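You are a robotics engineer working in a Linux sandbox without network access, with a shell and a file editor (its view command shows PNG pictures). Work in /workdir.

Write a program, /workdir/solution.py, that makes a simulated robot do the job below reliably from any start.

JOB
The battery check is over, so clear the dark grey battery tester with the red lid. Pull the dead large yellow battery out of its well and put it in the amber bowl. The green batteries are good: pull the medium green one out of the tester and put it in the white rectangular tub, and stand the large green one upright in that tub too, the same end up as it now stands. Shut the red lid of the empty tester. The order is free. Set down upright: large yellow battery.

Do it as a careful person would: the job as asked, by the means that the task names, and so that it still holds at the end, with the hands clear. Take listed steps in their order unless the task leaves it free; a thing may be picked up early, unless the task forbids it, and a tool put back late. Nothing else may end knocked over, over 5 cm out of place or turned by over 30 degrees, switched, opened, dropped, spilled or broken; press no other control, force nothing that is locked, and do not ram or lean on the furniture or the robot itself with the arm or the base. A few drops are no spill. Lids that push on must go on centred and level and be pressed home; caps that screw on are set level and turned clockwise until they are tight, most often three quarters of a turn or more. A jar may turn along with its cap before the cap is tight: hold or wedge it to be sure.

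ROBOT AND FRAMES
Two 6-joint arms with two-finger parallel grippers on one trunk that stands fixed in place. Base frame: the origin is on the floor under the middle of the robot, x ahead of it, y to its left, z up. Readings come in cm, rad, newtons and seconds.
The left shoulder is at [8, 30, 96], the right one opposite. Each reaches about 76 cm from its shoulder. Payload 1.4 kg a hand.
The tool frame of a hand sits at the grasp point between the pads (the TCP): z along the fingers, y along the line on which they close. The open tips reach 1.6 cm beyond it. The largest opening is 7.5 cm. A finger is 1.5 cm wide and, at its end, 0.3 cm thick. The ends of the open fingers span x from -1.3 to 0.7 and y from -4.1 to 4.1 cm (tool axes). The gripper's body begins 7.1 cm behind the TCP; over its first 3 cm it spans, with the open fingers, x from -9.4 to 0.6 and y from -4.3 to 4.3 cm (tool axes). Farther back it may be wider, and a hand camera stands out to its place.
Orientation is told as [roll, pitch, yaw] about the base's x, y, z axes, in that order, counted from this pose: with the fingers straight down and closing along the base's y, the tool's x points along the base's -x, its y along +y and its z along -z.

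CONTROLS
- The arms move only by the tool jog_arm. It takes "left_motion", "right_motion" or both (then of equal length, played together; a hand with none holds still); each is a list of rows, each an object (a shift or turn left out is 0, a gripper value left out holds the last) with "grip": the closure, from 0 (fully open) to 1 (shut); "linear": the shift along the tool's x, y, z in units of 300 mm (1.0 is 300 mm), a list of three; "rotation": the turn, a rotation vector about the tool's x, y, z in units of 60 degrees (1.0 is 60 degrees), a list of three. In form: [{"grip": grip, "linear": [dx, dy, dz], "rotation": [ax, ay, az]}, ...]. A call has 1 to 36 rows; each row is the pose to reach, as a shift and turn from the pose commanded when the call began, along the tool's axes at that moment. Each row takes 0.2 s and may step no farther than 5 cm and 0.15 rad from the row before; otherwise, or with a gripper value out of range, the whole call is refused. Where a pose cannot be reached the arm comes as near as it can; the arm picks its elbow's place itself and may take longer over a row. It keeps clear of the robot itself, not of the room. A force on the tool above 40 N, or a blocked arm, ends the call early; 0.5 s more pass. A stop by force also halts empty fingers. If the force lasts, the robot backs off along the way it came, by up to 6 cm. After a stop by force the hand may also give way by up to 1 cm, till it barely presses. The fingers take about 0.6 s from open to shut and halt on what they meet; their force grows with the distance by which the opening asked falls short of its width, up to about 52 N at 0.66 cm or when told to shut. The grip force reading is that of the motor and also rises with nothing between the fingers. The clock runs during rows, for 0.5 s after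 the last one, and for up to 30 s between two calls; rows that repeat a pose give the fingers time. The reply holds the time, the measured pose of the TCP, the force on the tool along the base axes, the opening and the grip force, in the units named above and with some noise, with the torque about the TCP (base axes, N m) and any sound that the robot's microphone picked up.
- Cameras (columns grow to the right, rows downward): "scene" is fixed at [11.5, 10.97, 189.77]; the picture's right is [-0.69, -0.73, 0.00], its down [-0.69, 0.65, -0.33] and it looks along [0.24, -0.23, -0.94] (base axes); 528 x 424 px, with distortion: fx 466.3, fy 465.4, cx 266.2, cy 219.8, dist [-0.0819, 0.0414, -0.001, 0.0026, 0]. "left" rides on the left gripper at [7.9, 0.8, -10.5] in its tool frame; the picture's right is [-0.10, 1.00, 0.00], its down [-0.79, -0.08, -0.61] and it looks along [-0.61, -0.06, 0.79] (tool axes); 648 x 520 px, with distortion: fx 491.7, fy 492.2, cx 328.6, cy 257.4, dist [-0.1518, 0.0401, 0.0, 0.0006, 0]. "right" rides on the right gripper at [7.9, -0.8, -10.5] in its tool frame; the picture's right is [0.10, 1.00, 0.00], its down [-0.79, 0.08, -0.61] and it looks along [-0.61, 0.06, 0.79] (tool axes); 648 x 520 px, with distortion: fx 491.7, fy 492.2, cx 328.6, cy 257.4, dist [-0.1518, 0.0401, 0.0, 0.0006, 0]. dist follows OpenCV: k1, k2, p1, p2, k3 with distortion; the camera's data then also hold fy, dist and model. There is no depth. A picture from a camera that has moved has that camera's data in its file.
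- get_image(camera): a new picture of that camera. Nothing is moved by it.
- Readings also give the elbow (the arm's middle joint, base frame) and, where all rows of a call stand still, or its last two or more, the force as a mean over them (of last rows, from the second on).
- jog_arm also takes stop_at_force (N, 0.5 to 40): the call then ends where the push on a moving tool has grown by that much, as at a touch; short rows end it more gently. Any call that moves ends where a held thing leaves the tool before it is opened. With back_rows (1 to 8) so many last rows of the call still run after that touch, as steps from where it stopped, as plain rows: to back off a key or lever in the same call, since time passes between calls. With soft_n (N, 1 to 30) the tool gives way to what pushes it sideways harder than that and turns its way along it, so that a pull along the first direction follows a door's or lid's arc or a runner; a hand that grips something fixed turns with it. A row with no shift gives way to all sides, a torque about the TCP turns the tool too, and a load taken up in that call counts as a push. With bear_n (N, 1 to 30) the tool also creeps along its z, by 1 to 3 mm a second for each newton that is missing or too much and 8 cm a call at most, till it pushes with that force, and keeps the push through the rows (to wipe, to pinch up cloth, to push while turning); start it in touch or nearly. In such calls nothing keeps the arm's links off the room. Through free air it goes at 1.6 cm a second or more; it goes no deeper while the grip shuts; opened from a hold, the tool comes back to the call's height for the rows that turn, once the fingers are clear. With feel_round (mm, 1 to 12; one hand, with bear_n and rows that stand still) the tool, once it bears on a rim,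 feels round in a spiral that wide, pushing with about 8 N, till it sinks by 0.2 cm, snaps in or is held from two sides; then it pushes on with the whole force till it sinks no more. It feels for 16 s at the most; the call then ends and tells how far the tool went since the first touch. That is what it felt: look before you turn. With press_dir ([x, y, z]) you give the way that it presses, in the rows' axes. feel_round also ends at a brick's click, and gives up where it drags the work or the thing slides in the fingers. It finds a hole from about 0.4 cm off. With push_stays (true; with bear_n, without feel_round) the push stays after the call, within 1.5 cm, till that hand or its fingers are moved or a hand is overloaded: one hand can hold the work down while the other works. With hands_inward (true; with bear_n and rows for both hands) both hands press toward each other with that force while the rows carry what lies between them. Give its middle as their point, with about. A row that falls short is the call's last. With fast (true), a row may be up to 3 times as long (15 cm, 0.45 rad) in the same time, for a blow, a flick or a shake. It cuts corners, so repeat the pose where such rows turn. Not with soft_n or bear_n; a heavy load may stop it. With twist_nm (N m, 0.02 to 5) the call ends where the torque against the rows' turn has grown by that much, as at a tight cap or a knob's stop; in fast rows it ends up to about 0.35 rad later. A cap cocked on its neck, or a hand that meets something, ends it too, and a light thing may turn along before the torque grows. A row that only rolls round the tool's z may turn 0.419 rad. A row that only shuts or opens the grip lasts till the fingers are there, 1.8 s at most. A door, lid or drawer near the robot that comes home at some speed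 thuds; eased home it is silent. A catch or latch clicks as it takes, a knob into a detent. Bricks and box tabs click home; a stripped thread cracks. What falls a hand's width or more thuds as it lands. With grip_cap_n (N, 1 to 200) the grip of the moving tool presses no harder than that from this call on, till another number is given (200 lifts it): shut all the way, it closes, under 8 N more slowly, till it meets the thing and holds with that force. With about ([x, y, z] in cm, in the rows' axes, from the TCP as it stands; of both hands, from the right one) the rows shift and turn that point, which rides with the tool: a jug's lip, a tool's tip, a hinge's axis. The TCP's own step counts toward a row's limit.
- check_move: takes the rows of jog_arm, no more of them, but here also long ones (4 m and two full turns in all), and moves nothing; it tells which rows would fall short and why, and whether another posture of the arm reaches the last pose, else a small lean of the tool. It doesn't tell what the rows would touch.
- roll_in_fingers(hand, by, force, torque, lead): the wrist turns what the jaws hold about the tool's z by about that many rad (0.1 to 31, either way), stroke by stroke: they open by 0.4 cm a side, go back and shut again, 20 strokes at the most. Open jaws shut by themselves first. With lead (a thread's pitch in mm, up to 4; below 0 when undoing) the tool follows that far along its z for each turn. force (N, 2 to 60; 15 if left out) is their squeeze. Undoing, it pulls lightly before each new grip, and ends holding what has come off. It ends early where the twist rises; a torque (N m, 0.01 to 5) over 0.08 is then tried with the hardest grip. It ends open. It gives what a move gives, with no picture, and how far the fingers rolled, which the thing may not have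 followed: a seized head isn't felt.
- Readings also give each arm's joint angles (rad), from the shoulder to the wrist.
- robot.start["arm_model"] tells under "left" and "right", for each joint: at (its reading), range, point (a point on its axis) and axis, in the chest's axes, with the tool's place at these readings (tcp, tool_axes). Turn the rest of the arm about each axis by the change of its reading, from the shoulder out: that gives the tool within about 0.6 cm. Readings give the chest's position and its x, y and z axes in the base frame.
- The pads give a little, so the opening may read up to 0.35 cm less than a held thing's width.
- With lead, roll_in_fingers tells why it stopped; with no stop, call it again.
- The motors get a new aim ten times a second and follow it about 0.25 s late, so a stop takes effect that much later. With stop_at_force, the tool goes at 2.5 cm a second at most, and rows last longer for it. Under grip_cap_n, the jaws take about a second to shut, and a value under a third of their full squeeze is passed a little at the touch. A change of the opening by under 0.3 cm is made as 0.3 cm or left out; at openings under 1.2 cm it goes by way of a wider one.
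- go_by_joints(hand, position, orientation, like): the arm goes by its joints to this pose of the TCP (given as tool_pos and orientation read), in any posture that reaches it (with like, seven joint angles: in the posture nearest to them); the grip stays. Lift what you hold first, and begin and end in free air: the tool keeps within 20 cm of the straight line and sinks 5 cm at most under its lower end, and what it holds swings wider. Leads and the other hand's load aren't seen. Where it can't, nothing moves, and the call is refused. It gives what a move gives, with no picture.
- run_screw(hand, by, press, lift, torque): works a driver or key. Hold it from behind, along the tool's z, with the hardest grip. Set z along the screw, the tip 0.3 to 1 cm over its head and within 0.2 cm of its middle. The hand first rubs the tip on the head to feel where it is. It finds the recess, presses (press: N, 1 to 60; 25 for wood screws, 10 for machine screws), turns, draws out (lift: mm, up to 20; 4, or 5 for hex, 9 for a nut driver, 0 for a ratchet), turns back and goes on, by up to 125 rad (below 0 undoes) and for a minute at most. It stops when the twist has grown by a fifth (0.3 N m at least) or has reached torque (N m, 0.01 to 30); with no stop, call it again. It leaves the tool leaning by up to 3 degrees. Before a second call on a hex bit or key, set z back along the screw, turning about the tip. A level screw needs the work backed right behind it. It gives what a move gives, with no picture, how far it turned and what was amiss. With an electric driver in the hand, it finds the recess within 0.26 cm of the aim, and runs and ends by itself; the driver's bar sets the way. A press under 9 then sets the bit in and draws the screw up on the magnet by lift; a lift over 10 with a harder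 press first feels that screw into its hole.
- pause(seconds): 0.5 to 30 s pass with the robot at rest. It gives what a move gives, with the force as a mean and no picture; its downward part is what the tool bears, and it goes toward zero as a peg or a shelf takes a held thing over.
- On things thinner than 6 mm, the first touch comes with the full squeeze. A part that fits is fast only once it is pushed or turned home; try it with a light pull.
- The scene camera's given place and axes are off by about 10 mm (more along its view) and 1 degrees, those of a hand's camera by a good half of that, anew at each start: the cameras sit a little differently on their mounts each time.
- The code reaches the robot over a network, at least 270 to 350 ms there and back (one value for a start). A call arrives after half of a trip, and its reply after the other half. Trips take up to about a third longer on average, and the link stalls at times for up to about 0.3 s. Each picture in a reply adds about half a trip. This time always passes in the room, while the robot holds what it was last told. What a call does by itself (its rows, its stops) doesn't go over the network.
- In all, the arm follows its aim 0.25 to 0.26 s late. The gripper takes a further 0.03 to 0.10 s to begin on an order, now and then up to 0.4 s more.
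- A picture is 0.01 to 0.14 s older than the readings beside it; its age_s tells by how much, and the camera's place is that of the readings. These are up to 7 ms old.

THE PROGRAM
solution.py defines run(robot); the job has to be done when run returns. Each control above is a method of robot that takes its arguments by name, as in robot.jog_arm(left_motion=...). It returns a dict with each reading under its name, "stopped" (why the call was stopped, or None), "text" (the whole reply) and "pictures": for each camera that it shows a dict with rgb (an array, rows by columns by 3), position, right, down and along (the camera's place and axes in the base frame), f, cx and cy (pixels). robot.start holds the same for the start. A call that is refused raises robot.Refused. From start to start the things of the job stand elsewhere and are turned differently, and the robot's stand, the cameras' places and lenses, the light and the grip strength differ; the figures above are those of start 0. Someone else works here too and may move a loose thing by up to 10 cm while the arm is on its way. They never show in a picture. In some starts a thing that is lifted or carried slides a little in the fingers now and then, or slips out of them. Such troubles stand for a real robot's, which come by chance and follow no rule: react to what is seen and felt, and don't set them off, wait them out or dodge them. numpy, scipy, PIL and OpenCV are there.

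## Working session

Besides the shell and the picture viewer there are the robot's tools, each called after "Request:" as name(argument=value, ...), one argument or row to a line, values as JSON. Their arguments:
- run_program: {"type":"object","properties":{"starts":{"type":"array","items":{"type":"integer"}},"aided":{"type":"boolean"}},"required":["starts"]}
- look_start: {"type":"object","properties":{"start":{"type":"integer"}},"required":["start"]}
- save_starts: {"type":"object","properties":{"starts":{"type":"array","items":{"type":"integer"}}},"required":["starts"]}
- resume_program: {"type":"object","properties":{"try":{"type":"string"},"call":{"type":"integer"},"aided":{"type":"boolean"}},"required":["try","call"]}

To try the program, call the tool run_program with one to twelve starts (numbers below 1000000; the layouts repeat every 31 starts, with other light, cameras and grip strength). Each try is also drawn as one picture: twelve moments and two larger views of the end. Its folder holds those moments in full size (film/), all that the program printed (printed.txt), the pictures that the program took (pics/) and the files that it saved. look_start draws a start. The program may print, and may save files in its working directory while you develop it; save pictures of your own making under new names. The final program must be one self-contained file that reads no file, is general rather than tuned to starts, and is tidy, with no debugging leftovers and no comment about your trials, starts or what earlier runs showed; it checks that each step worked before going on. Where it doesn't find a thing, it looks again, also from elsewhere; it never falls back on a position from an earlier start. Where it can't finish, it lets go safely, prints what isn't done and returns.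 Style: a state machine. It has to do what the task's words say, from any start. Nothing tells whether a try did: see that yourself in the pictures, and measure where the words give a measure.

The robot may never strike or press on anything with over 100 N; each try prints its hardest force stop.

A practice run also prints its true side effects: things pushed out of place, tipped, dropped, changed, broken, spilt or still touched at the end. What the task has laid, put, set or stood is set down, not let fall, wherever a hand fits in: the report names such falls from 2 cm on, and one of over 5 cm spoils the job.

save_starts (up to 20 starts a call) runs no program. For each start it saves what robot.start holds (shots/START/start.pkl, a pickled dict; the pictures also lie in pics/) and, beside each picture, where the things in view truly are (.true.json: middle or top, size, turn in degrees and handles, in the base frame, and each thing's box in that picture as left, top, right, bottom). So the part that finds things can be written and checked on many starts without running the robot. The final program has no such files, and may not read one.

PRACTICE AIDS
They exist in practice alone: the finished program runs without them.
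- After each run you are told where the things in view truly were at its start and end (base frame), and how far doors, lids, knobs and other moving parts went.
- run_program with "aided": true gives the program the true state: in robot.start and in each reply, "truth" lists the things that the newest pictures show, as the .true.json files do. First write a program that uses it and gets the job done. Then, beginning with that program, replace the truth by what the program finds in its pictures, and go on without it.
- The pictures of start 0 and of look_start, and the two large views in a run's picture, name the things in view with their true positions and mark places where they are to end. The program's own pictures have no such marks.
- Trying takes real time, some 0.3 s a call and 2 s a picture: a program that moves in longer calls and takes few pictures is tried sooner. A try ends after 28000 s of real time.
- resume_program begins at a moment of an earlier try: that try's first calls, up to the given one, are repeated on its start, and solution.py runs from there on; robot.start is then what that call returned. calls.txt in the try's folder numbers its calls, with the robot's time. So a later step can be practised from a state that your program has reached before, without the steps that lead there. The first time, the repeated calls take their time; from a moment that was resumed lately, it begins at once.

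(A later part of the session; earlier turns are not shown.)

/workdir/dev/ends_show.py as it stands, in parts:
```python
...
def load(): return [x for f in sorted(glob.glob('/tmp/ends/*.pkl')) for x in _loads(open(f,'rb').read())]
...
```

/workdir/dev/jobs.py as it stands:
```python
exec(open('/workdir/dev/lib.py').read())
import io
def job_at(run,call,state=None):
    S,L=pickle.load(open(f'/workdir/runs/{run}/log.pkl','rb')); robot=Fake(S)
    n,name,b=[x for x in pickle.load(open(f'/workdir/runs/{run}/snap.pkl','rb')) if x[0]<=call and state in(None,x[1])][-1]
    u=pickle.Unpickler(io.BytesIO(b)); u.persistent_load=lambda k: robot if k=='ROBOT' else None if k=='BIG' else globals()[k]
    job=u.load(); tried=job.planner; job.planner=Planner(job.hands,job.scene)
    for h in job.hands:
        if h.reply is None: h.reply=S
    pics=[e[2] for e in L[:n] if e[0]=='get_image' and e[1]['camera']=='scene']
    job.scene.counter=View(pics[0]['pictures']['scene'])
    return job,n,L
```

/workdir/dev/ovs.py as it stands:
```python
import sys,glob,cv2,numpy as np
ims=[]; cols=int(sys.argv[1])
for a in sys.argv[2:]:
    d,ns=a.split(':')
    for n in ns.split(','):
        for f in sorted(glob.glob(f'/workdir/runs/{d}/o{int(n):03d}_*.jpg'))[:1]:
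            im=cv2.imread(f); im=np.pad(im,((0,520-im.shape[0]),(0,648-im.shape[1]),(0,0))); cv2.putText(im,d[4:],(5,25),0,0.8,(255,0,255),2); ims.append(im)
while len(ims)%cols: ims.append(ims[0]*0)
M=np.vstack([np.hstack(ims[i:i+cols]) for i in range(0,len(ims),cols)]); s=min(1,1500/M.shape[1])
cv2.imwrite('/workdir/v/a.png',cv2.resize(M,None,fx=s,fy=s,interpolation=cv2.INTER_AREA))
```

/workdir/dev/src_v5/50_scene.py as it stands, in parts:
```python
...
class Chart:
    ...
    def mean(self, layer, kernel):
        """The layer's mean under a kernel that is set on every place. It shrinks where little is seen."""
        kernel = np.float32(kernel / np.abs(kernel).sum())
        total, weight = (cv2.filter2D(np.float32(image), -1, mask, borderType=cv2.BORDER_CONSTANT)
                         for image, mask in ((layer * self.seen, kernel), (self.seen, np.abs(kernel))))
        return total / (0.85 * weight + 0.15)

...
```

Request:
run_program(
  starts=[34,35,36,62,63,66],
)

```text
start 34: the program ran to its end; ended at 417 s after 223 calls; force stops 0; side effects: none; picture: runs/054_start34/film.png
truly, at the start (base frame, cm): large battery middle [67.0, 18.4, 95.6], turned -90.0 degrees; amber bowl middle [60.0, 37.0, 93.6], turned 85.0 degrees; medium battery middle [67.0, 14.2, 96.2], turned -90.0 degrees; battery tub middle [60.8, -12.8, 93.4], turned -81.0 degrees; large battery middle [54.0, 11.7, 94.4], turned -51.0 degrees; battery tester lid middle [70.4, 15.0, 101.3], turned to 100.0 degrees (shut 0.0, open 100.0); battery tester middle [66.2, 15.0, 95.0], turned -90.0 degrees; led candle middle [75.6, -12.7, 99.3], turned 60.0 degrees; led candle middle [74.1, 52.4, 99.4], turned 10.0 degrees; bunch of bananas middle [77.8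, -37.6, 107.7], turned -90.0 degrees; banana stand middle [80.2, -35.8, 106.5], turned -90.0 degrees
truly, at the end (base frame, cm): large battery middle [61.2, 37.3, 95.0], turned -71.0 degrees; amber bowl middle [60.0, 37.0, 93.6], turned 85.0 degrees; medium battery middle [61.3, -13.9, 93.1], turned -76.0 degrees; battery tub middle [60.8, -12.8, 93.4], turned -81.0 degrees; large battery middle [60.0, -7.3, 94.8], turned -70.0 degrees; battery tester lid middle [67.3, 15.2, 99.2], turned to -0.0 degrees (shut 0.0, open 100.0); headlamp switch middle [61.7, -54.0, 98.2], slid to -0.0 (shut 0.0, open 0.2); headlamp head middle [61.0, -53.9, 95.0], turned to 0.0 degrees (shut 0.0, open 60.0)
truly, parts that move: battery tester lid turns from 0 (shut) to 100 (open) degrees: 100 at the start, -0 to 100 on the way, -0 at the end; two-way radio talk key slides from 0 (shut) to 2 (open) mm: -0 at the start, -0 to -0 on the way, -0 at the end; tap lever turns from 0 (shut) to 35 (open) degrees: 0 at the start, 0 to 0 on the way, 0 at the end; headlamp head turns from 0 (shut) to 60 (open) degrees: 0 at the start, 0 to 0 on the way, 0 at the end; headlamp switch slides from 0 (shut) to 2 (open) mm: -0 at the start, -0 to -0 on the way, -0 at the end; two-way radio power knob turns from 0 (shut) to 240 (open) degrees: 0 at the start, 0 to 0 on the way, 0 at the end; two-way radio weather key slides from 0 (shut) to 2 (open) mm: -0 at the start, -0 to -0 on the way, -0 at the end; two-way radio one key slides from 0 (shut) to 1 (open) mm: -0 at the start, -0 to -0 on the way, -0 at the end
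carry: the left arm stopped: stopped in row 8 (left hand): the held thing left the tool; the commanded pose is now the measured one
The job is done.

start 35: the program ran to its end; ended at 402 s after 211 calls; force stops 0; side effects: none; picture: runs/054_start35/film.png
truly, at the start (base frame, cm): large battery middle [67.0, 18.4, 95.6], turned -90.0 degrees; amber bowl middle [65.9, 33.1, 93.6], turned -92.0 degrees; medium battery middle [67.0, 14.2, 96.2], turned -90.0 degrees; battery tub middle [60.2, -13.8, 93.4], turned 73.0 degrees; large battery middle [55.6, 10.9, 94.4], turned 31.0 degrees; battery tester lid middle [70.4, 15.0, 101.3], turned to 100.0 degrees (shut 0.0, open 100.0); battery tester middle [66.2, 15.0, 95.0], turned -90.0 degrees; led candle middle [75.6, -12.7, 99.3], turned 60.0 degrees; led candle middle [74.1, 52.4, 99.4], turned 10.0 degrees; bunch of bananas middle [77.8, -37.6, 107.7], turned -90.0 degrees; banana stand middle [80.2, -35.8, 106.5], turned -90.0 degrees
truly, at the end (base frame, cm): large battery middle [66.7, 32.9, 95.0], turned -81.0 degrees; amber bowl middle [65.9, 33.1, 93.6], turned -92.0 degrees; medium battery middle [60.5, -14.5, 94.3], turned -121.0 degrees; battery tub middle [60.2, -13.8, 93.4], turned 73.0 degrees; large battery middle [62.5, -8.7, 94.8], turned 11.0 degrees; battery tester lid middle [67.6, 15.3, 99.2], turned to -0.0 degrees (shut 0.0, open 100.0); headlamp switch middle [61.7, -54.0, 98.2], slid to -0.0 (shut 0.0, open 0.2); headlamp head middle [61.0, -53.9, 95.0], turned to 0.0 degrees (shut 0.0, open 60.0); headlamp middle [65.4, -54.4, 95.8], turned -96.0 degrees; tail cap middle [60.5, -70.7, 107.2], turned -160.0 degrees; short flashlight switch middle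 [59.9, -68.9, 95.8], slid to -0.0 (shut 0.0, open 0.2)
truly, parts that move: battery tester lid turns from 0 (shut) to 100 (open) degrees: 100 at the start, -0 to 100 on the way, -0 at the end; two-way radio power knob turns from 0 (shut) to 240 (open) degrees: 0 at the start, 0 to 0 on the way, 0 at the end; two-way radio talk key slides from 0 (shut) to 2 (open) mm: -0 at the start, -0 to -0 on the way, -0 at the end; tap lever turns from 0 (shut) to 35 (open) degrees: 0 at the start, 0 to 0 on the way, 0 at the end; soap pump head slides from 0 (shut) to 14 (open) mm: -0 at the start, -0 to -0 on the way, -0 at the end; headlamp switch slides from 0 (shut) to 2 (open) mm: -0 at the start, -0 to -0 on the way, -0 at the end; headlamp head turns from 0 (shut) to 60 (open) degrees: 0 at the start, 0 to 0 on the way, 0 at the end; two-way radio weather key slides from 0 (shut) to 2 (open) mm: -0 at the start, -0 to -0 on the way, -0 at the end
reach: the medium green battery has moved
The job is done.

start 36: the program ran to its end; ended at 315 s after 171 calls; force stops 0; side effects: none; picture: runs/054_start36/film.png
truly, at the start (base frame, cm): large battery middle [67.0, 8.4, 95.6], turned -90.0 degrees; amber bowl middle [54.7, 30.0, 93.6], turned 12.0 degrees; medium battery middle [67.0, 4.2, 96.2], turned -90.0 degrees; battery tub middle [57.2, -17.0, 93.4], turned 136.0 degrees; large battery middle [50.0, 3.9, 94.4], turned -118.0 degrees; battery tester lid middle [70.4, 5.0, 101.3], turned to 100.0 degrees (shut 0.0, open 100.0); led candle middle [75.6, -22.7, 99.3], turned 60.0 degrees; battery tester middle [66.2, 5.0, 95.0], turned -90.0 degrees
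truly, at the end (base frame, cm): large battery middle [55.5, 28.4, 95.0], turned -81.0 degrees; amber bowl middle [54.7, 30.0, 93.6], turned 12.0 degrees; medium battery middle [53.8, -13.2, 94.3], turned -122.0 degrees; battery tub middle [57.2, -17.0, 93.4], turned 136.0 degrees; large battery middle [61.4, -18.8, 94.8], turned -146.0 degrees; battery tester lid middle [66.4, 5.6, 99.2], turned to -0.0 degrees (shut 0.0, open 100.0); headlamp switch middle [61.7, -64.0, 98.2], slid to -0.0 (shut 0.0, open 0.2); headlamp head middle [61.0, -63.9, 95.0], turned to 0.0 degrees (shut 0.0, open 60.0); petroleum jelly tub middle [50.4, 80.3, 96.1], turned -88.0 degrees
truly, parts that move: battery tester lid turns from 0 (shut) to 100 (open) degrees: 100 at the start, -0 to 100 on the way, -0 at the end; headlamp head turns from 0 (shut) to 60 (open) degrees: 0 at the start, 0 to 0 on the way, 0 at the end; two-way radio talk key slides from 0 (shut) to 2 (open) mm: -0 at the start, -0 to -0 on the way, -0 at the end; two-way radio power knob turns from 0 (shut) to 240 (open) degrees: 0 at the start, 0 to 0 on the way, 0 at the end; two-way radio weather key slides from 0 (shut) to 2 (open) mm: -0 at the start, -0 to -0 on the way, -0 at the end; two-way radio one key slides from 0 (shut) to 1 (open) mm: -0 at the start, -0 to -0 on the way, -0 at the end; two-way radio four key slides from 0 (shut) to 1 (open) mm: -0 at the start, -0 to -0 on the way, -0 at the end; two-way radio seven key slides from 0 (shut) to 1 (open) mm: -0 at the start, -0 to -0 on the way, -0 at the end
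The job is done.

start 62: the program ran to its end; ended at 279 s after 153 calls; force stops 0; side effects: none; picture: runs/054_start62/film.png
truly, at the start (base frame, cm): large battery middle [52.0, -6.6, 95.6], turned -90.0 degrees; amber bowl middle [51.6, 9.9, 93.6], turned -72.0 degrees; medium battery middle [52.0, -10.8, 96.2], turned -90.0 degrees; battery tub middle [44.2, -32.2, 93.4], turned -9.0 degrees; large battery middle [39.8, -19.0, 94.4], turned 147.0 degrees; battery tester lid middle [55.4, -10.0, 101.3], turned to 100.0 degrees (shut 0.0, open 100.0); led candle middle [59.1, 27.4, 99.4], turned 10.0 degrees; bunch of bananas middle [62.6, 46.3, 108.7], turned -90.0 degrees; led candle middle [60.6, -37.7, 99.3], turned 60.0 degrees; banana stand middle [65.1, 45.7, 106.5], turned -90.0 degrees; bunch of bananas middle [62.8, -62.6, 107.7], turned -90.0 degrees
truly, at the end (base frame, cm): large battery middle [52.2, 10.1, 95.0], turned -46.0 degrees; amber bowl middle [51.6, 9.9, 93.6], turned -72.0 degrees; medium battery middle [43.5, -31.6, 94.3], turned -105.0 degrees; battery tub middle [44.2, -32.2, 93.4], turned -9.0 degrees; large battery middle [49.5, -32.4, 94.8], turned 166.0 degrees; battery tester lid middle [52.4, -10.1, 99.2], turned to 0.0 degrees (shut 0.0, open 100.0); led candle middle [60.6, -37.7, 99.3], turned 60.0 degrees; bunch of bananas middle [62.6, 46.3, 108.7], turned -90.0 degrees; led candle middle [59.1, 27.4, 99.4], turned 10.0 degrees; banana stand middle [65.1, 45.7, 106.5], turned -90.0 degrees; bunch of bananas middle [62.8, -62.6, 107.7], turned -90.0 degrees; headlamp head middle [46.0, -78.9, 95.0], turned to 0.0 degrees (shut 0.0, open 60.0); battery tester middle [50.8, -10.1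, 95.0], turned -89.0 degrees
truly, parts that move: battery tester lid turns from 0 (shut) to 100 (open) degrees: 100 at the start, 0 to 100 on the way, 0 at the end; headlamp head turns from 0 (shut) to 60 (open) degrees: 0 at the start, 0 to 0 on the way, 0 at the end; two-way radio weather key slides from 0 (shut) to 2 (open) mm: -0 at the start, -0 to -0 on the way, -0 at the end; two-way radio talk key slides from 0 (shut) to 2 (open) mm: -0 at the start, -0 to -0 on the way, -0 at the end; two-way radio one key slides from 0 (shut) to 1 (open) mm: -0 at the start, -0 to -0 on the way, -0 at the end; two-way radio four key slides from 0 (shut) to 1 (open) mm: -0 at the start, -0 to -0 on the way, -0 at the end; two-way radio seven key slides from 0 (shut) to 1 (open) mm: -0 at the start, -0 to -0 on the way, -0 at the end; two-way radio two key slides from 0 (shut) to 1 (open) mm: -0 at the start, -0 to -0 on the way, -0 at the end
The job is done.

start 63: the program ran to its end; ended at 320 s after 172 calls; force stops 0; side effects: none; picture: runs/054_start63/film.png
truly, at the start (base frame, cm): large battery middle [67.0, 18.4, 95.6], turned -90.0 degrees; amber bowl middle [66.9, 36.1, 93.6], turned -91.0 degrees; medium battery middle [67.0, 14.2, 96.2], turned -90.0 degrees; battery tub middle [58.6, -10.3, 93.4], turned 84.0 degrees; large battery middle [49.9, 5.0, 94.4], turned -103.0 degrees; battery tester lid middle [70.4, 15.0, 101.3], turned to 100.0 degrees (shut 0.0, open 100.0); battery tester middle [66.2, 15.0, 95.0], turned -90.0 degrees; led candle middle [75.6, -12.7, 99.3], turned 60.0 degrees; led candle middle [74.1, 52.4, 99.4], turned 10.0 degrees; headlamp band middle [69.0, -60.7, 93.1], its own corners [[63.3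, -58.0, 91.5], [64.1, -50.4, 91.5], [64.1, -50.4, 94.7], [63.3, -58.0, 94.7]], 18% lying open; bunch of bananas middle [77.8, -37.6, 107.7], turned -90.0 degrees; banana stand middle [80.2, -35.8, 106.5], turned -90.0 degrees; led candle middle [74.4, -53.5, 100.6], turned 110.0 degrees
truly, at the end (base frame, cm): large battery middle [66.6, 36.5, 95.0], turned -72.0 degrees; amber bowl middle [66.9, 36.1, 93.6], turned -91.0 degrees; medium battery middle [56.4, -11.5, 94.3], turned -114.0 degrees; battery tub middle [58.6, -10.3, 93.4], turned 84.0 degrees; large battery middle [59.5, -5.9, 94.8], turned -74.0 degrees; battery tester lid middle [67.4, 15.1, 99.2], turned to -0.0 degrees (shut 0.0, open 100.0); headlamp switch middle [61.7, -54.0, 98.2], slid to -0.0 (shut 0.0, open 0.2); headlamp head middle [61.0, -53.9, 95.0], turned to 0.0 degrees (shut 0.0, open 60.0)
truly, parts that move: battery tester lid turns from 0 (shut) to 100 (open) degrees: 100 at the start, -0 to 100 on the way, -0 at the end; headlamp head turns from 0 (shut) to 60 (open) degrees: 0 at the start, 0 to 0 on the way, 0 at the end; headlamp switch slides from 0 (shut) to 2 (open) mm: -0 at the start, -0 to -0 on the way, -0 at the end; two-way radio weather key slides from 0 (shut) to 2 (open) mm: -0 at the start, -0 to -0 on the way, -0 at the end; two-way radio one key slides from 0 (shut) to 1 (open) mm: -0 at the start, -0 to -0 on the way, -0 at the end; two-way radio four key slides from 0 (shut) to 1 (open) mm: -0 at the start, -0 to -0 on the way, -0 at the end; two-way radio seven key slides from 0 (shut) to 1 (open) mm: -0 at the start, -0 to -0 on the way, -0 at the end; two-way radio two key slides from 0 (shut) to 1 (open) mm: -0 at the start, -0 to -0 on the way, -0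 at the end
reach: the large green battery has moved
The job is done.

start 66: the program ran to its end; ended at 541 s after 274 calls; force stops 0; side effects: none; picture: runs/054_start66/film.png
truly, at the start (base frame, cm): large battery middle [67.0, 18.4, 95.6], turned -90.0 degrees; amber bowl middle [65.9, 33.1, 93.6], turned -92.0 degrees; medium battery middle [67.0, 14.2, 96.2], turned -90.0 degrees; battery tub middle [60.2, -13.8, 93.4], turned 73.0 degrees; large battery middle [55.6, 10.9, 94.4], turned 31.0 degrees; battery tester lid middle [70.4, 15.0, 101.3], turned to 100.0 degrees (shut 0.0, open 100.0); battery tester middle [66.2, 15.0, 95.0], turned -90.0 degrees; headlamp head middle [61.0, -53.9, 95.0], turned to 0.0 degrees (shut 0.0, open 60.0); headlamp switch middle [61.7, -54.0, 98.2], slid to -0.0 (shut 0.0, open 0.2); headlamp middle [65.4, -54.4, 95.8], turned -96.0 degrees; led candle middle [75.6, -12.7, 99.3], turned 60.0 degrees; led candle middle [74.1, 52.4, 99.4], turned 10.0 degrees; headlamp band middle [69.0, -60.7, 93.1], its own corners [[63.3, -58.0, 91.5], [64.1, -50.4, 91.5], [64.1, -50.4, 94.7], [63.3, -58.0, 94.7]], 18% lying open; bunch of bananas middle [77.8, -37.6, 107.7], turned -90.0 degrees; banana stand middle [80.2, -35.8, 106.5], turned -90.0 degrees; led candle middle [74.4, -53.5, 100.6], turned 110.0 degrees
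truly, at the end (base frame, cm): large battery middle [66.9, 33.1, 95.0], turned -76.0 degrees; amber bowl middle [65.9, 33.1, 93.6], turned -92.0 degrees; medium battery middle [58.7, -16.7, 94.3], turned -108.0 degrees; battery tub middle [60.2, -13.8, 93.4], turned 73.0 degrees; large battery middle [61.4, -8.9, 94.8], turned 14.0 degrees; battery tester lid middle [67.3, 15.4, 99.2], turned to -0.0 degrees (shut 0.0, open 100.0); headlamp switch middle [61.7, -54.0, 98.2], slid to -0.0 (shut 0.0, open 0.2); headlamp head middle [61.0, -53.9, 95.0], turned to 0.0 degrees (shut 0.0, open 60.0); tail cap middle [60.5, -70.7, 107.2], turned -160.0 degrees
truly, parts that move: battery tester lid turns from 0 (shut) to 100 (open) degrees: 100 at the start, -0 to 100 on the way, -0 at the end; headlamp head turns from 0 (shut) to 60 (open) degrees: 0 at the start, 0 to 0 on the way, 0 at the end; headlamp switch slides from 0 (shut) to 2 (open) mm: -0 at the start, -0 to -0 on the way, -0 at the end; two-way radio power knob turns from 0 (shut) to 240 (open) degrees: 0 at the start, 0 to 0 on the way, 0 at the end; two-way radio talk key slides from 0 (shut) to 2 (open) mm: -0 at the start, -0 to -0 on the way, -0 at the end; tap lever turns from 0 (shut) to 35 (open) degrees: 0 at the start, 0 to 0 on the way, 0 at the end; soap pump head slides from 0 (shut) to 14 (open) mm: -0 at the start, -0 to -0 on the way, -0 at the end; short flashlight switch slides from 0 (shut) to 2 (open) mm: -0 at the start, -0 to -0 on the way, -0 at the end
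reach: the medium green battery has moved
lift: the medium green battery has slid in the fingers
The job is done.
```

```bash
cd /workdir && for r in 35 63 66; do echo "--- $r"; grep -B16 -A1 "SETBACK reach" runs/054_start$r/log.txt | cut -c1-170; grep -A14 "SETBACK reach" runs/054_start$r/log.txt | grep "patches\|fit\|aim" | cut -c1-170; done
```

```text
--- 35
== aim medium green battery top o5.1 right t 52 tilt 52 yaw 35 slope 0 skew 0 at [54.82  4.02 93.59] up [0. 0. 1.]
[127] r t=236 n=19 read=[ 46.32  -1.54 106.22] F=[-6.8 -4.8 -5.7] w=7.5 gf=0.0  
[128] r t=238 n=5 read=[ 48.71   0.41 100.4 ] F=[0.5 1.7 3.9] w=7.5 gf=0.1  
[129] pic right 
     fit [54.58  4.14 93.72] up=[0.01 0.02 1.  ] f=0.85 
     end_evidence 0.83
[130] r t=240 n=4 read=[52.42  3.3  95.44] F=[ 0.2 -1.3  3.1] w=5.11 gf=0.2  
== reach medium green battery 
[131] r t=242 n=3 read=[53.26  3.85 94.42] F=[-5.2 -4.4 -1.3] w=5.11 gf=0.1  
[132] r t=243 n=1 read=[53.35  3.77 94.22] F=[1.5 0.9 1.5] w=5.11 gf=0.1  
[133] r t=244 n=1 read=[53.04  3.48 93.65] F=[2.3 2.5 1.2] w=5.11 gf=0.0  
[134] r t=245 n=1 read=[52.82  3.3  93.14] F=[0.6 1.1 1.6] w=5.11 gf=0.1  
[135] r t=246 n=1 read=[52.68  3.25 93.02] F=[-5.2 -1.7 -1. ] w=5.11 gf=0.0  
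[136] pic right 
     fit [60.17  4.46 94.04] up=[-0.02  0.01  1.  ] f=0.74 
     end_evidence 0.89
!! SETBACK reach the medium green battery has moved
== recover medium green battery 
== aim medium green battery top o5.1 right t 58 tilt 58 yaw 32 slope 0 skew 0 at [60.17  4.46 94.04] up [0. 0. 1.]
--- 63
== aim large green battery top o5.8 right t 50 tilt 50 yaw 8 slope 0 skew 0 at [50.55  4.61 94.13] up [0. 0. 1.]
[24] r t=66 n=26 read=[ 38.24   2.53 106.26] F=[-3.3 -6.8 -5.1] w=7.49 gf=0.1  
[25] r t=68 n=5 read=[ 40.34   4.37 100.17] F=[-2.  -0.6  1.2] w=7.49 gf=0.1  
[26] pic right 
     fit [50.63  4.02 94.22] up=[0.03 0.   1.  ] f=0.86 
     end_evidence 0.9
[27] r t=70 n=4 read=[45.78  4.41 96.56] F=[-1.7 -0.2  1.2] w=5.81 gf=0.0  
== reach large green battery 
[28] r t=72 n=3 read=[46.62  4.56 95.53] F=[-4.9 -3.5 -0.5] w=5.81 gf=0.0  
[29] r t=72 n=1 read=[46.83  4.68 95.66] F=[0.  0.8 0.9] w=5.81 gf=0.0  
[30] r t=74 n=1 read=[46.76  4.59 95.4 ] F=[-1.3 -2.3  0.1] w=5.81 gf=0.0  
[31] r t=75 n=1 read=[46.76  4.59 95.44] F=[ 1.3  2.6 -0.1] w=5.81 gf=0.2  
[32] r t=76 n=1 read=[46.75  4.55 95.42] F=[ 2.6  1.8 -0.7] w=5.81 gf=0.0  
[33] pic right 
     fit [50.08  2.63 94.55] up=[ 0.01 -0.02  1.  ] f=0.33 tool [-1.34 -1.3   2.96]
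     end_evidence 0.4
!! SETBACK reach the large green battery has moved
== recover large green battery 
--- 66
== aim medium green battery top o5.1 right t 45 tilt 45 yaw 2 slope 0 skew 0 at [53.77 -0.55 93.78] up [0. 0. 1.]
[134] r t=252 n=24 read=[ 41.94  -3.04 105.99] F=[1.3 1.  2. ] w=7.51 gf=0.0  
[135] r t=254 n=5 read=[ 44.15  -1.23 100.06] F=[-0.7  0.1  1.3] w=7.51 gf=0.0  
[136] pic right 
     fit [53.68 -0.31 93.72] up=[0.02 0.   1.  ] f=0.79 
     end_evidence 0.75
[137] r t=256 n=4 read=[49.12 -0.76 95.32] F=[-7.6 -6.4 -3.3] w=5.1 gf=0.0  
== reach medium green battery 
[138] r t=258 n=3 read=[50.22 -0.76 94.33] F=[-6.1 -4.  -0.7] w=5.1 gf=0.1  
[139] r t=259 n=1 read=[50.15 -0.74 94.26] F=[1.7 1.4 1.4] w=5.1 gf=0.0  
[140] r t=260 n=1 read=[49.82 -1.   94.04] F=[-2.1 -1.4  0.8] w=5.1 gf=0.0  
[141] r t=261 n=1 read=[49.47 -1.31 93.28] F=[0.7 0.8 1.7] w=5.1 gf=0.1  
[142] r t=262 n=1 read=[49.55 -1.26 93.51] F=[-8.9 -7.3 -2.4] w=5.1 gf=0.1  
[143] pic right 
     fit [56.14  1.83 94.47] up=[-0.  0.  1.] f=0.46 
     end_evidence 0.05
!! SETBACK reach the medium green battery has moved
== recover medium green battery 
== aim medium green battery top o5.1 right t 48 tilt 48 yaw 22 slope 0 skew 0 at [56.14  1.83 94.47] up [0. 0. 1.]
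```

```bash
cd /workdir && python3 dev/ovs.py 3 054_start35:129,136 054_start63:26,33 054_start66:136,143; grep -A40 "SETBACK reach" runs/054_start63/log.txt | grep -v "find_" | cut -c1-150 | head -30;  grep -A40 "SETBACK reach" runs/054_start66/log.txt | grep -v "find_" | cut -c1-150 | head -30
```

```text
!! SETBACK reach the large green battery has moved
== recover large green battery 
[34] r t=78 n=3 read=[46.63  4.42 95.35] F=[-0.6 -0.1 -1.1] w=5.81 gf=0.0  
== survey large green battery 
[35] r t=80 n=7 read=[ 45.     4.18 100.44] F=[-2.9 -3.9 -4.2] w=5.81 gf=0.0  
[36] r t=82 n=5 read=[ 42.85   2.22 106.15] F=[5.7 3.5 1.8] w=7.49 gf=0.0  
[37] r t=88 n=25 read=[ 25.5  -42.21 108.56] F=[ 3.2 -0.7  3.6] w=7.49 gf=0.0  
[38] pic scene 
== calibrate  
== choose  
== search large green battery 
[39] pic scene 
     patches []
[40] l t=96 n=21 read=[ 44.01  11.77 106.69] F=[ 6.2 -1.5  4.5] w=7.49 gf=0.1  
[41] pic left 
     fit [57.58  3.17 93.06] up=[ 0.01 -0.02 -1.  ] f=0.69 
     fit [57.56  3.2  94.33] up=[-0.    0.01  1.  ] f=0.84 
     fit [57.87  2.75 92.83] up=[ 0.63  0.77 -0.02] f=0.47 
     fit [57.77  3.2  93.02] up=[-0.72 -0.69 -0.02] f=0.34 
     fit [56.94  3.68 92.85] up=[ 0.77 -0.63  0.03] f=0.35 
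     fit [58.07  2.77 93.53] up=[-0.77  0.63 -0.04] f=0.44 
     fit [57.66  3.11 93.52] up=[ 0.57 -0.47  0.67] f=0.39 
     fit [57.35  3.4  94.43] up=[-0.08  0.08  0.99] f=0.64 
     fit [57.38  3.36 94.09] up=[-0.2   0.19  0.96] f=0.63 
     fit [57.56  3.2  94.34] up=[-0.    0.02  1.  ] f=0.84 
     end_evidence 0.73
== choose large green battery 
     plan ('large green battery', ('left', 'top', 9.8))
== aim large green battery top o5.8 left t 55 tilt 55 yaw -67 slope 0 skew 0 at [57.56  3.2  94.33] up [0. 0. 1.]
[42] l t=101 n=10 read=[ 50.69  14.03 106.51] F=[-2.2  0.2  0.5] w=7.49 gf=0.1  
!! SETBACK reach the medium green battery has moved
== recover medium green battery 
[144] r t=264 n=3 read=[49.56 -1.16 93.6 ] F=[-4.9 -3.6 -1. ] w=5.1 gf=0.0  
== survey medium green battery 
[145] r t=267 n=7 read=[48.21 -1.03 98.66] F=[5.1 3.7 0.3] w=5.1 gf=0.1  
[146] r t=269 n=5 read=[ 45.75  -2.77 105.32] F=[-1.4 -2.5 -3.8] w=7.51 gf=0.0  
[147] r t=274 n=23 read=[ 25.97 -42.19 108.06] F=[ 4.  -0.1  4.5] w=7.51 gf=0.1  
[148] pic scene 
== calibrate  
== choose  
     plan ('medium green battery', ('right', 'top', 3.4))
== aim medium green battery top o5.1 right t 48 tilt 48 yaw 22 slope 0 skew 0 at [56.14  1.83 94.47] up [0. 0. 1.]
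[149] r t=284 n=21 read=[ 44.46  -4.01 105.32] F=[-5.2 -4.  -3.9] w=7.51 gf=0.1  
[150] r t=286 n=4 read=[ 46.93  -2.23 100.13] F=[0.7 0.5 3.1] w=7.51 gf=0.0  
[151] pic right 
     fit [59.49  2.24 93.63] up=[0.02 0.02 1.  ] f=0.85 
     end_evidence 0.72
== choose medium green battery 
     plan ('medium green battery', ('left', 'top', 4.7))
[152] r t=289 n=4 read=[ 44.5   -3.96 105.52] F=[ 2.9  2.4 -1.1] w=7.51 gf=0.0  
[153] r t=294 n=21 read=[ 25.67 -42.32 108.  ] F=[ 1.9 -0.1  0.5] w=7.51 gf=0.1  
== aim medium green battery top o5.1 left t 52 tilt 52 yaw -57 slope 0 skew 0 at [59.49  2.24 93.63] up [0. 0. 1.]
[154] l t=300 n=22 read=[ 51.78  11.5  106.57] F=[-9.3  1.9 -6.4] w=7.51 gf=0.0  
[155] l t=302 n=5 read=[ 54.61  10.53 100.58] F=[-5.6  1.3 -0.4] w=7.51 gf=0.2  
[156] pic left 
     fit [58.84  1.81 93.59] up=[-0.01 -0.02  1.  ] f=0.87 
     end_evidence 0.78
[157] l t=304 n=4 read=[56.47  5.42 95.81] F=[0.3 0.5 2.2] w=5.1 gf=0.0  
== reach medium green battery 
[158] l t=306 n=3 read=[57.29  4.56 95.01] F=[ 4.5 -0.7  0.4] w=5.1 gf=0.1  
```

View /workdir/v/a.png

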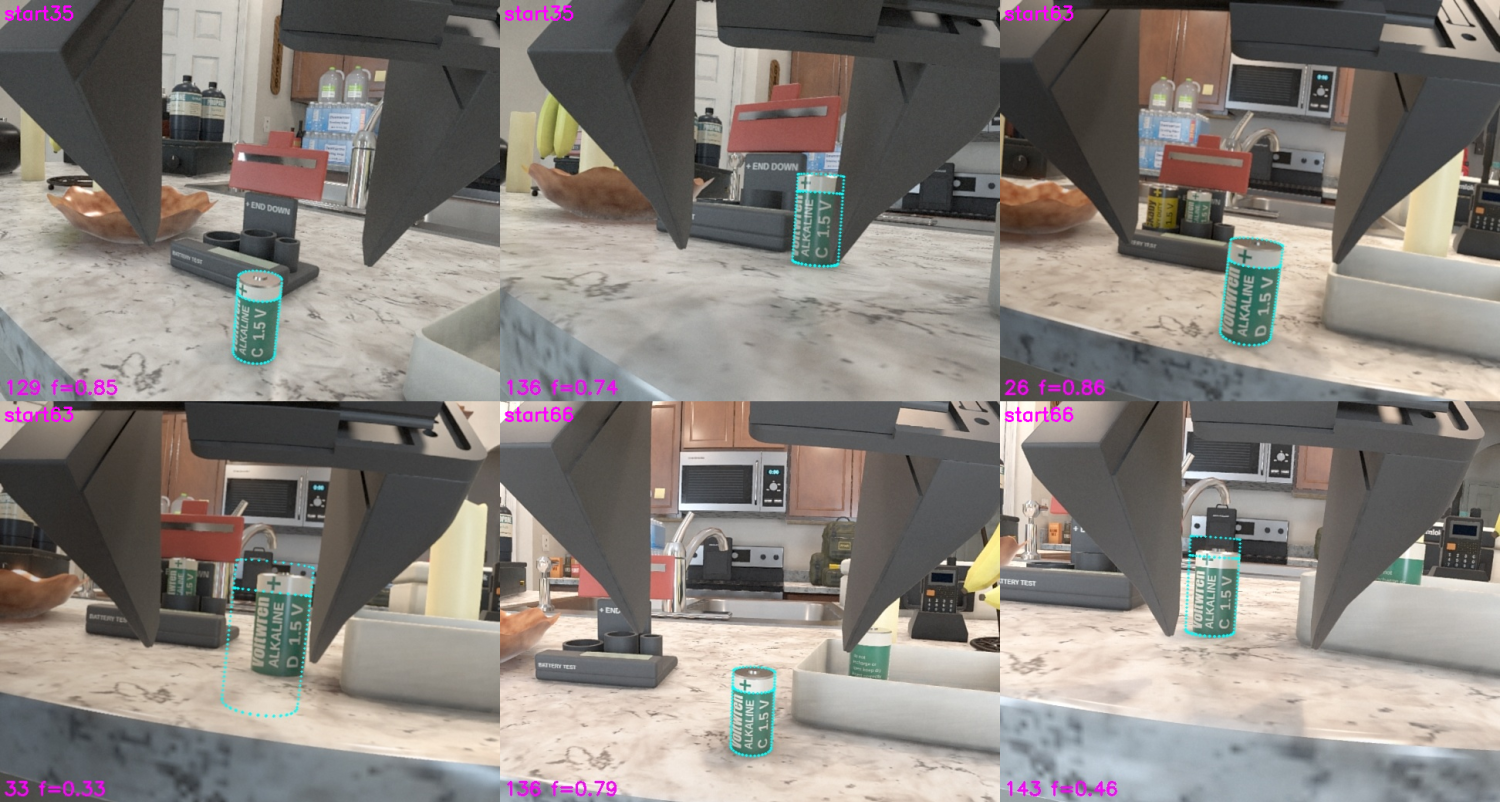

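```bash
cd /workdir && python3 dev/dragtest.py 054 | tail -1; cat > /tmp/t2.py <<'E'
import pickle,numpy as np,glob
np.set_printoptions(precision=2,suppress=True,linewidth=200)
for fs in (['45','49','52','53'],['54']):
    rows=sum([pickle.load(open(f'/tmp/drag_{f}.pkl','rb')) for f in fs],[])
    E=[]
    for run,n,REC in rows:
        k=max(i for i,r in enumerate(REC) if len(r['path'])>4); E.append((REC[k-1]['err'][1],REC[k]['err'][1],REC[k]['dz'],len(REC),min(r['dz'] for r in REC[k:])))
    E=np.array(E); print(len(E),np.abs(E).mean(0),np.sort(np.abs(E[:,1]))[-6:],np.sort(E[:,4])[:6],np.sort(E[:,2])[-6:])
E
python3 /tmp/t2.py; grep "^== \|fit" runs/054_start36/log.txt | grep -A3 "aim large yellow\|aim medium\|reach\|check_lid\|press_lid" | grep "fit \[7\|== " | cut -c1-80 | tail -32; sed -n '/== pull_lid/,/== inspect/p' runs/054_start36/log.txt | cut -c1-130
```

```text
24
86 [ 0.04  0.08  0.42 10.99  0.21] [0.22 0.24 0.28 0.28 0.29 0.3 ] [-1.21 -0.73 -0.72 -0.7  -0.65 -0.63] [1.1  1.21 1.23 1.29 1.42 1.45]
24 [0.06 0.07 0.18 9.96 0.1 ] [0.12 0.12 0.13 0.14 0.16 0.18] [-0.19 -0.14 -0.13 -0.11 -0.07 -0.06] [0.28 0.3  0.36 0.45 0.46 0.54]
== reach large green battery 
== close large green battery 
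== aim large yellow battery top o4.0 left t 60 tilt 60 yaw -12 slope 0 skew 0 at
== reach large yellow battery 
== close large yellow battery 
== aim medium green battery top o3.9 left t 55 tilt 55 yaw -15 slope 0 skew 0 at
== reach medium green battery 
== check_lid  
== pull_lid  
== press_lid  
== check_lid  
== choose  
== inspect  
== pull_lid  
[142] l t=247 n=19 read=[ 63.81   6.68 112.1 ] F=[0.2 1.  2.3] w=0.0 gf=44.4  
[143] l t=250 n=9 read=[ 70.45   4.61 111.25] F=[ 4.3 -1.6  3.1] w=0.0 gf=44.4  
[144] l t=251 n=1 read=[ 70.52   4.59 109.55] F=[ 8.3 -3.3  2.5] w=0.0 gf=44.1  
[145] l t=252 n=1 read=[ 70.42   4.66 110.7 ] F=[ 0.  -0.1 -1. ] w=0.0 gf=44.1  
[146] l t=259 n=29 read=[ 63.43   4.25 103.37] F=[-6.6  2.8 -0.7] w=0.0 gf=44.3  
== press_lid  
[147] l t=261 n=5 read=[ 63.65   4.74 105.73] F=[ 5.2 -3.2  3.3] w=0.0 gf=44.3  
[148] pic left 
     fit [67.12  4.42 91.74] up=[-0.08 -0.    1.  ] f=0.61 
[149] l t=263 n=3 read=[ 63.26   5.11 104.19] F=[11.4 -7.3  4.3] w=0.0 gf=44.8  
[150] l t=265 n=6 read=[ 62.97   5.33 103.32] F=[-3.6  1.2  2.4] w=0.0 gf=43.7  
[151] l t=268 n=9 read=[ 63.07   5.54 103.46] F=[-11.2   4.7  -3.9] w=0.0 gf=44.6  
[152] l t=270 n=6 read=[ 63.59   5.32 105.04] F=[ 6.4 -3.5  2. ] w=0.0 gf=44.3  
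[153] l t=271 n=1 read=[ 63.49   5.25 104.55] F=[11.4 -5.4  3.4] w=0.0 gf=44.1  
[154] l t=272 n=1 read=[ 63.3    5.26 104.31] F=[ 3.6 -1.8  0.6] w=0.0 gf=44.6  
[155] l t=274 n=6 read=[ 63.15   5.21 103.28] F=[-8.   3.2 -0.5] w=0.0 gf=44.4  
[156] l t=277 n=11 read=[ 62.92   5.1  103.17] F=[-5.2  2.7 -1. ] w=0.0 gf=44.7  ['heard: click']
[157] l t=279 n=6 read=[ 63.5    5.   104.89] F=[ 9.2 -3.5  2.7] w=0.0 gf=44.4  
== check_lid  
[158] l t=281 n=4 read=[ 60.59   6.24 108.22] F=[ 7.7 -3.5  4.1] w=7.45 gf=0.0  
[159] l t=284 n=10 read=[ 53.25   9.64 109.26] F=[-5.   1.9 -4.2] w=7.45 gf=0.1  
[160] pic left 
     fit [67.22  4.07 91.39] up=[-0.01 -0.    1.  ] f=0.81 
     lid_angle 1
== choose  
== inspect  
```

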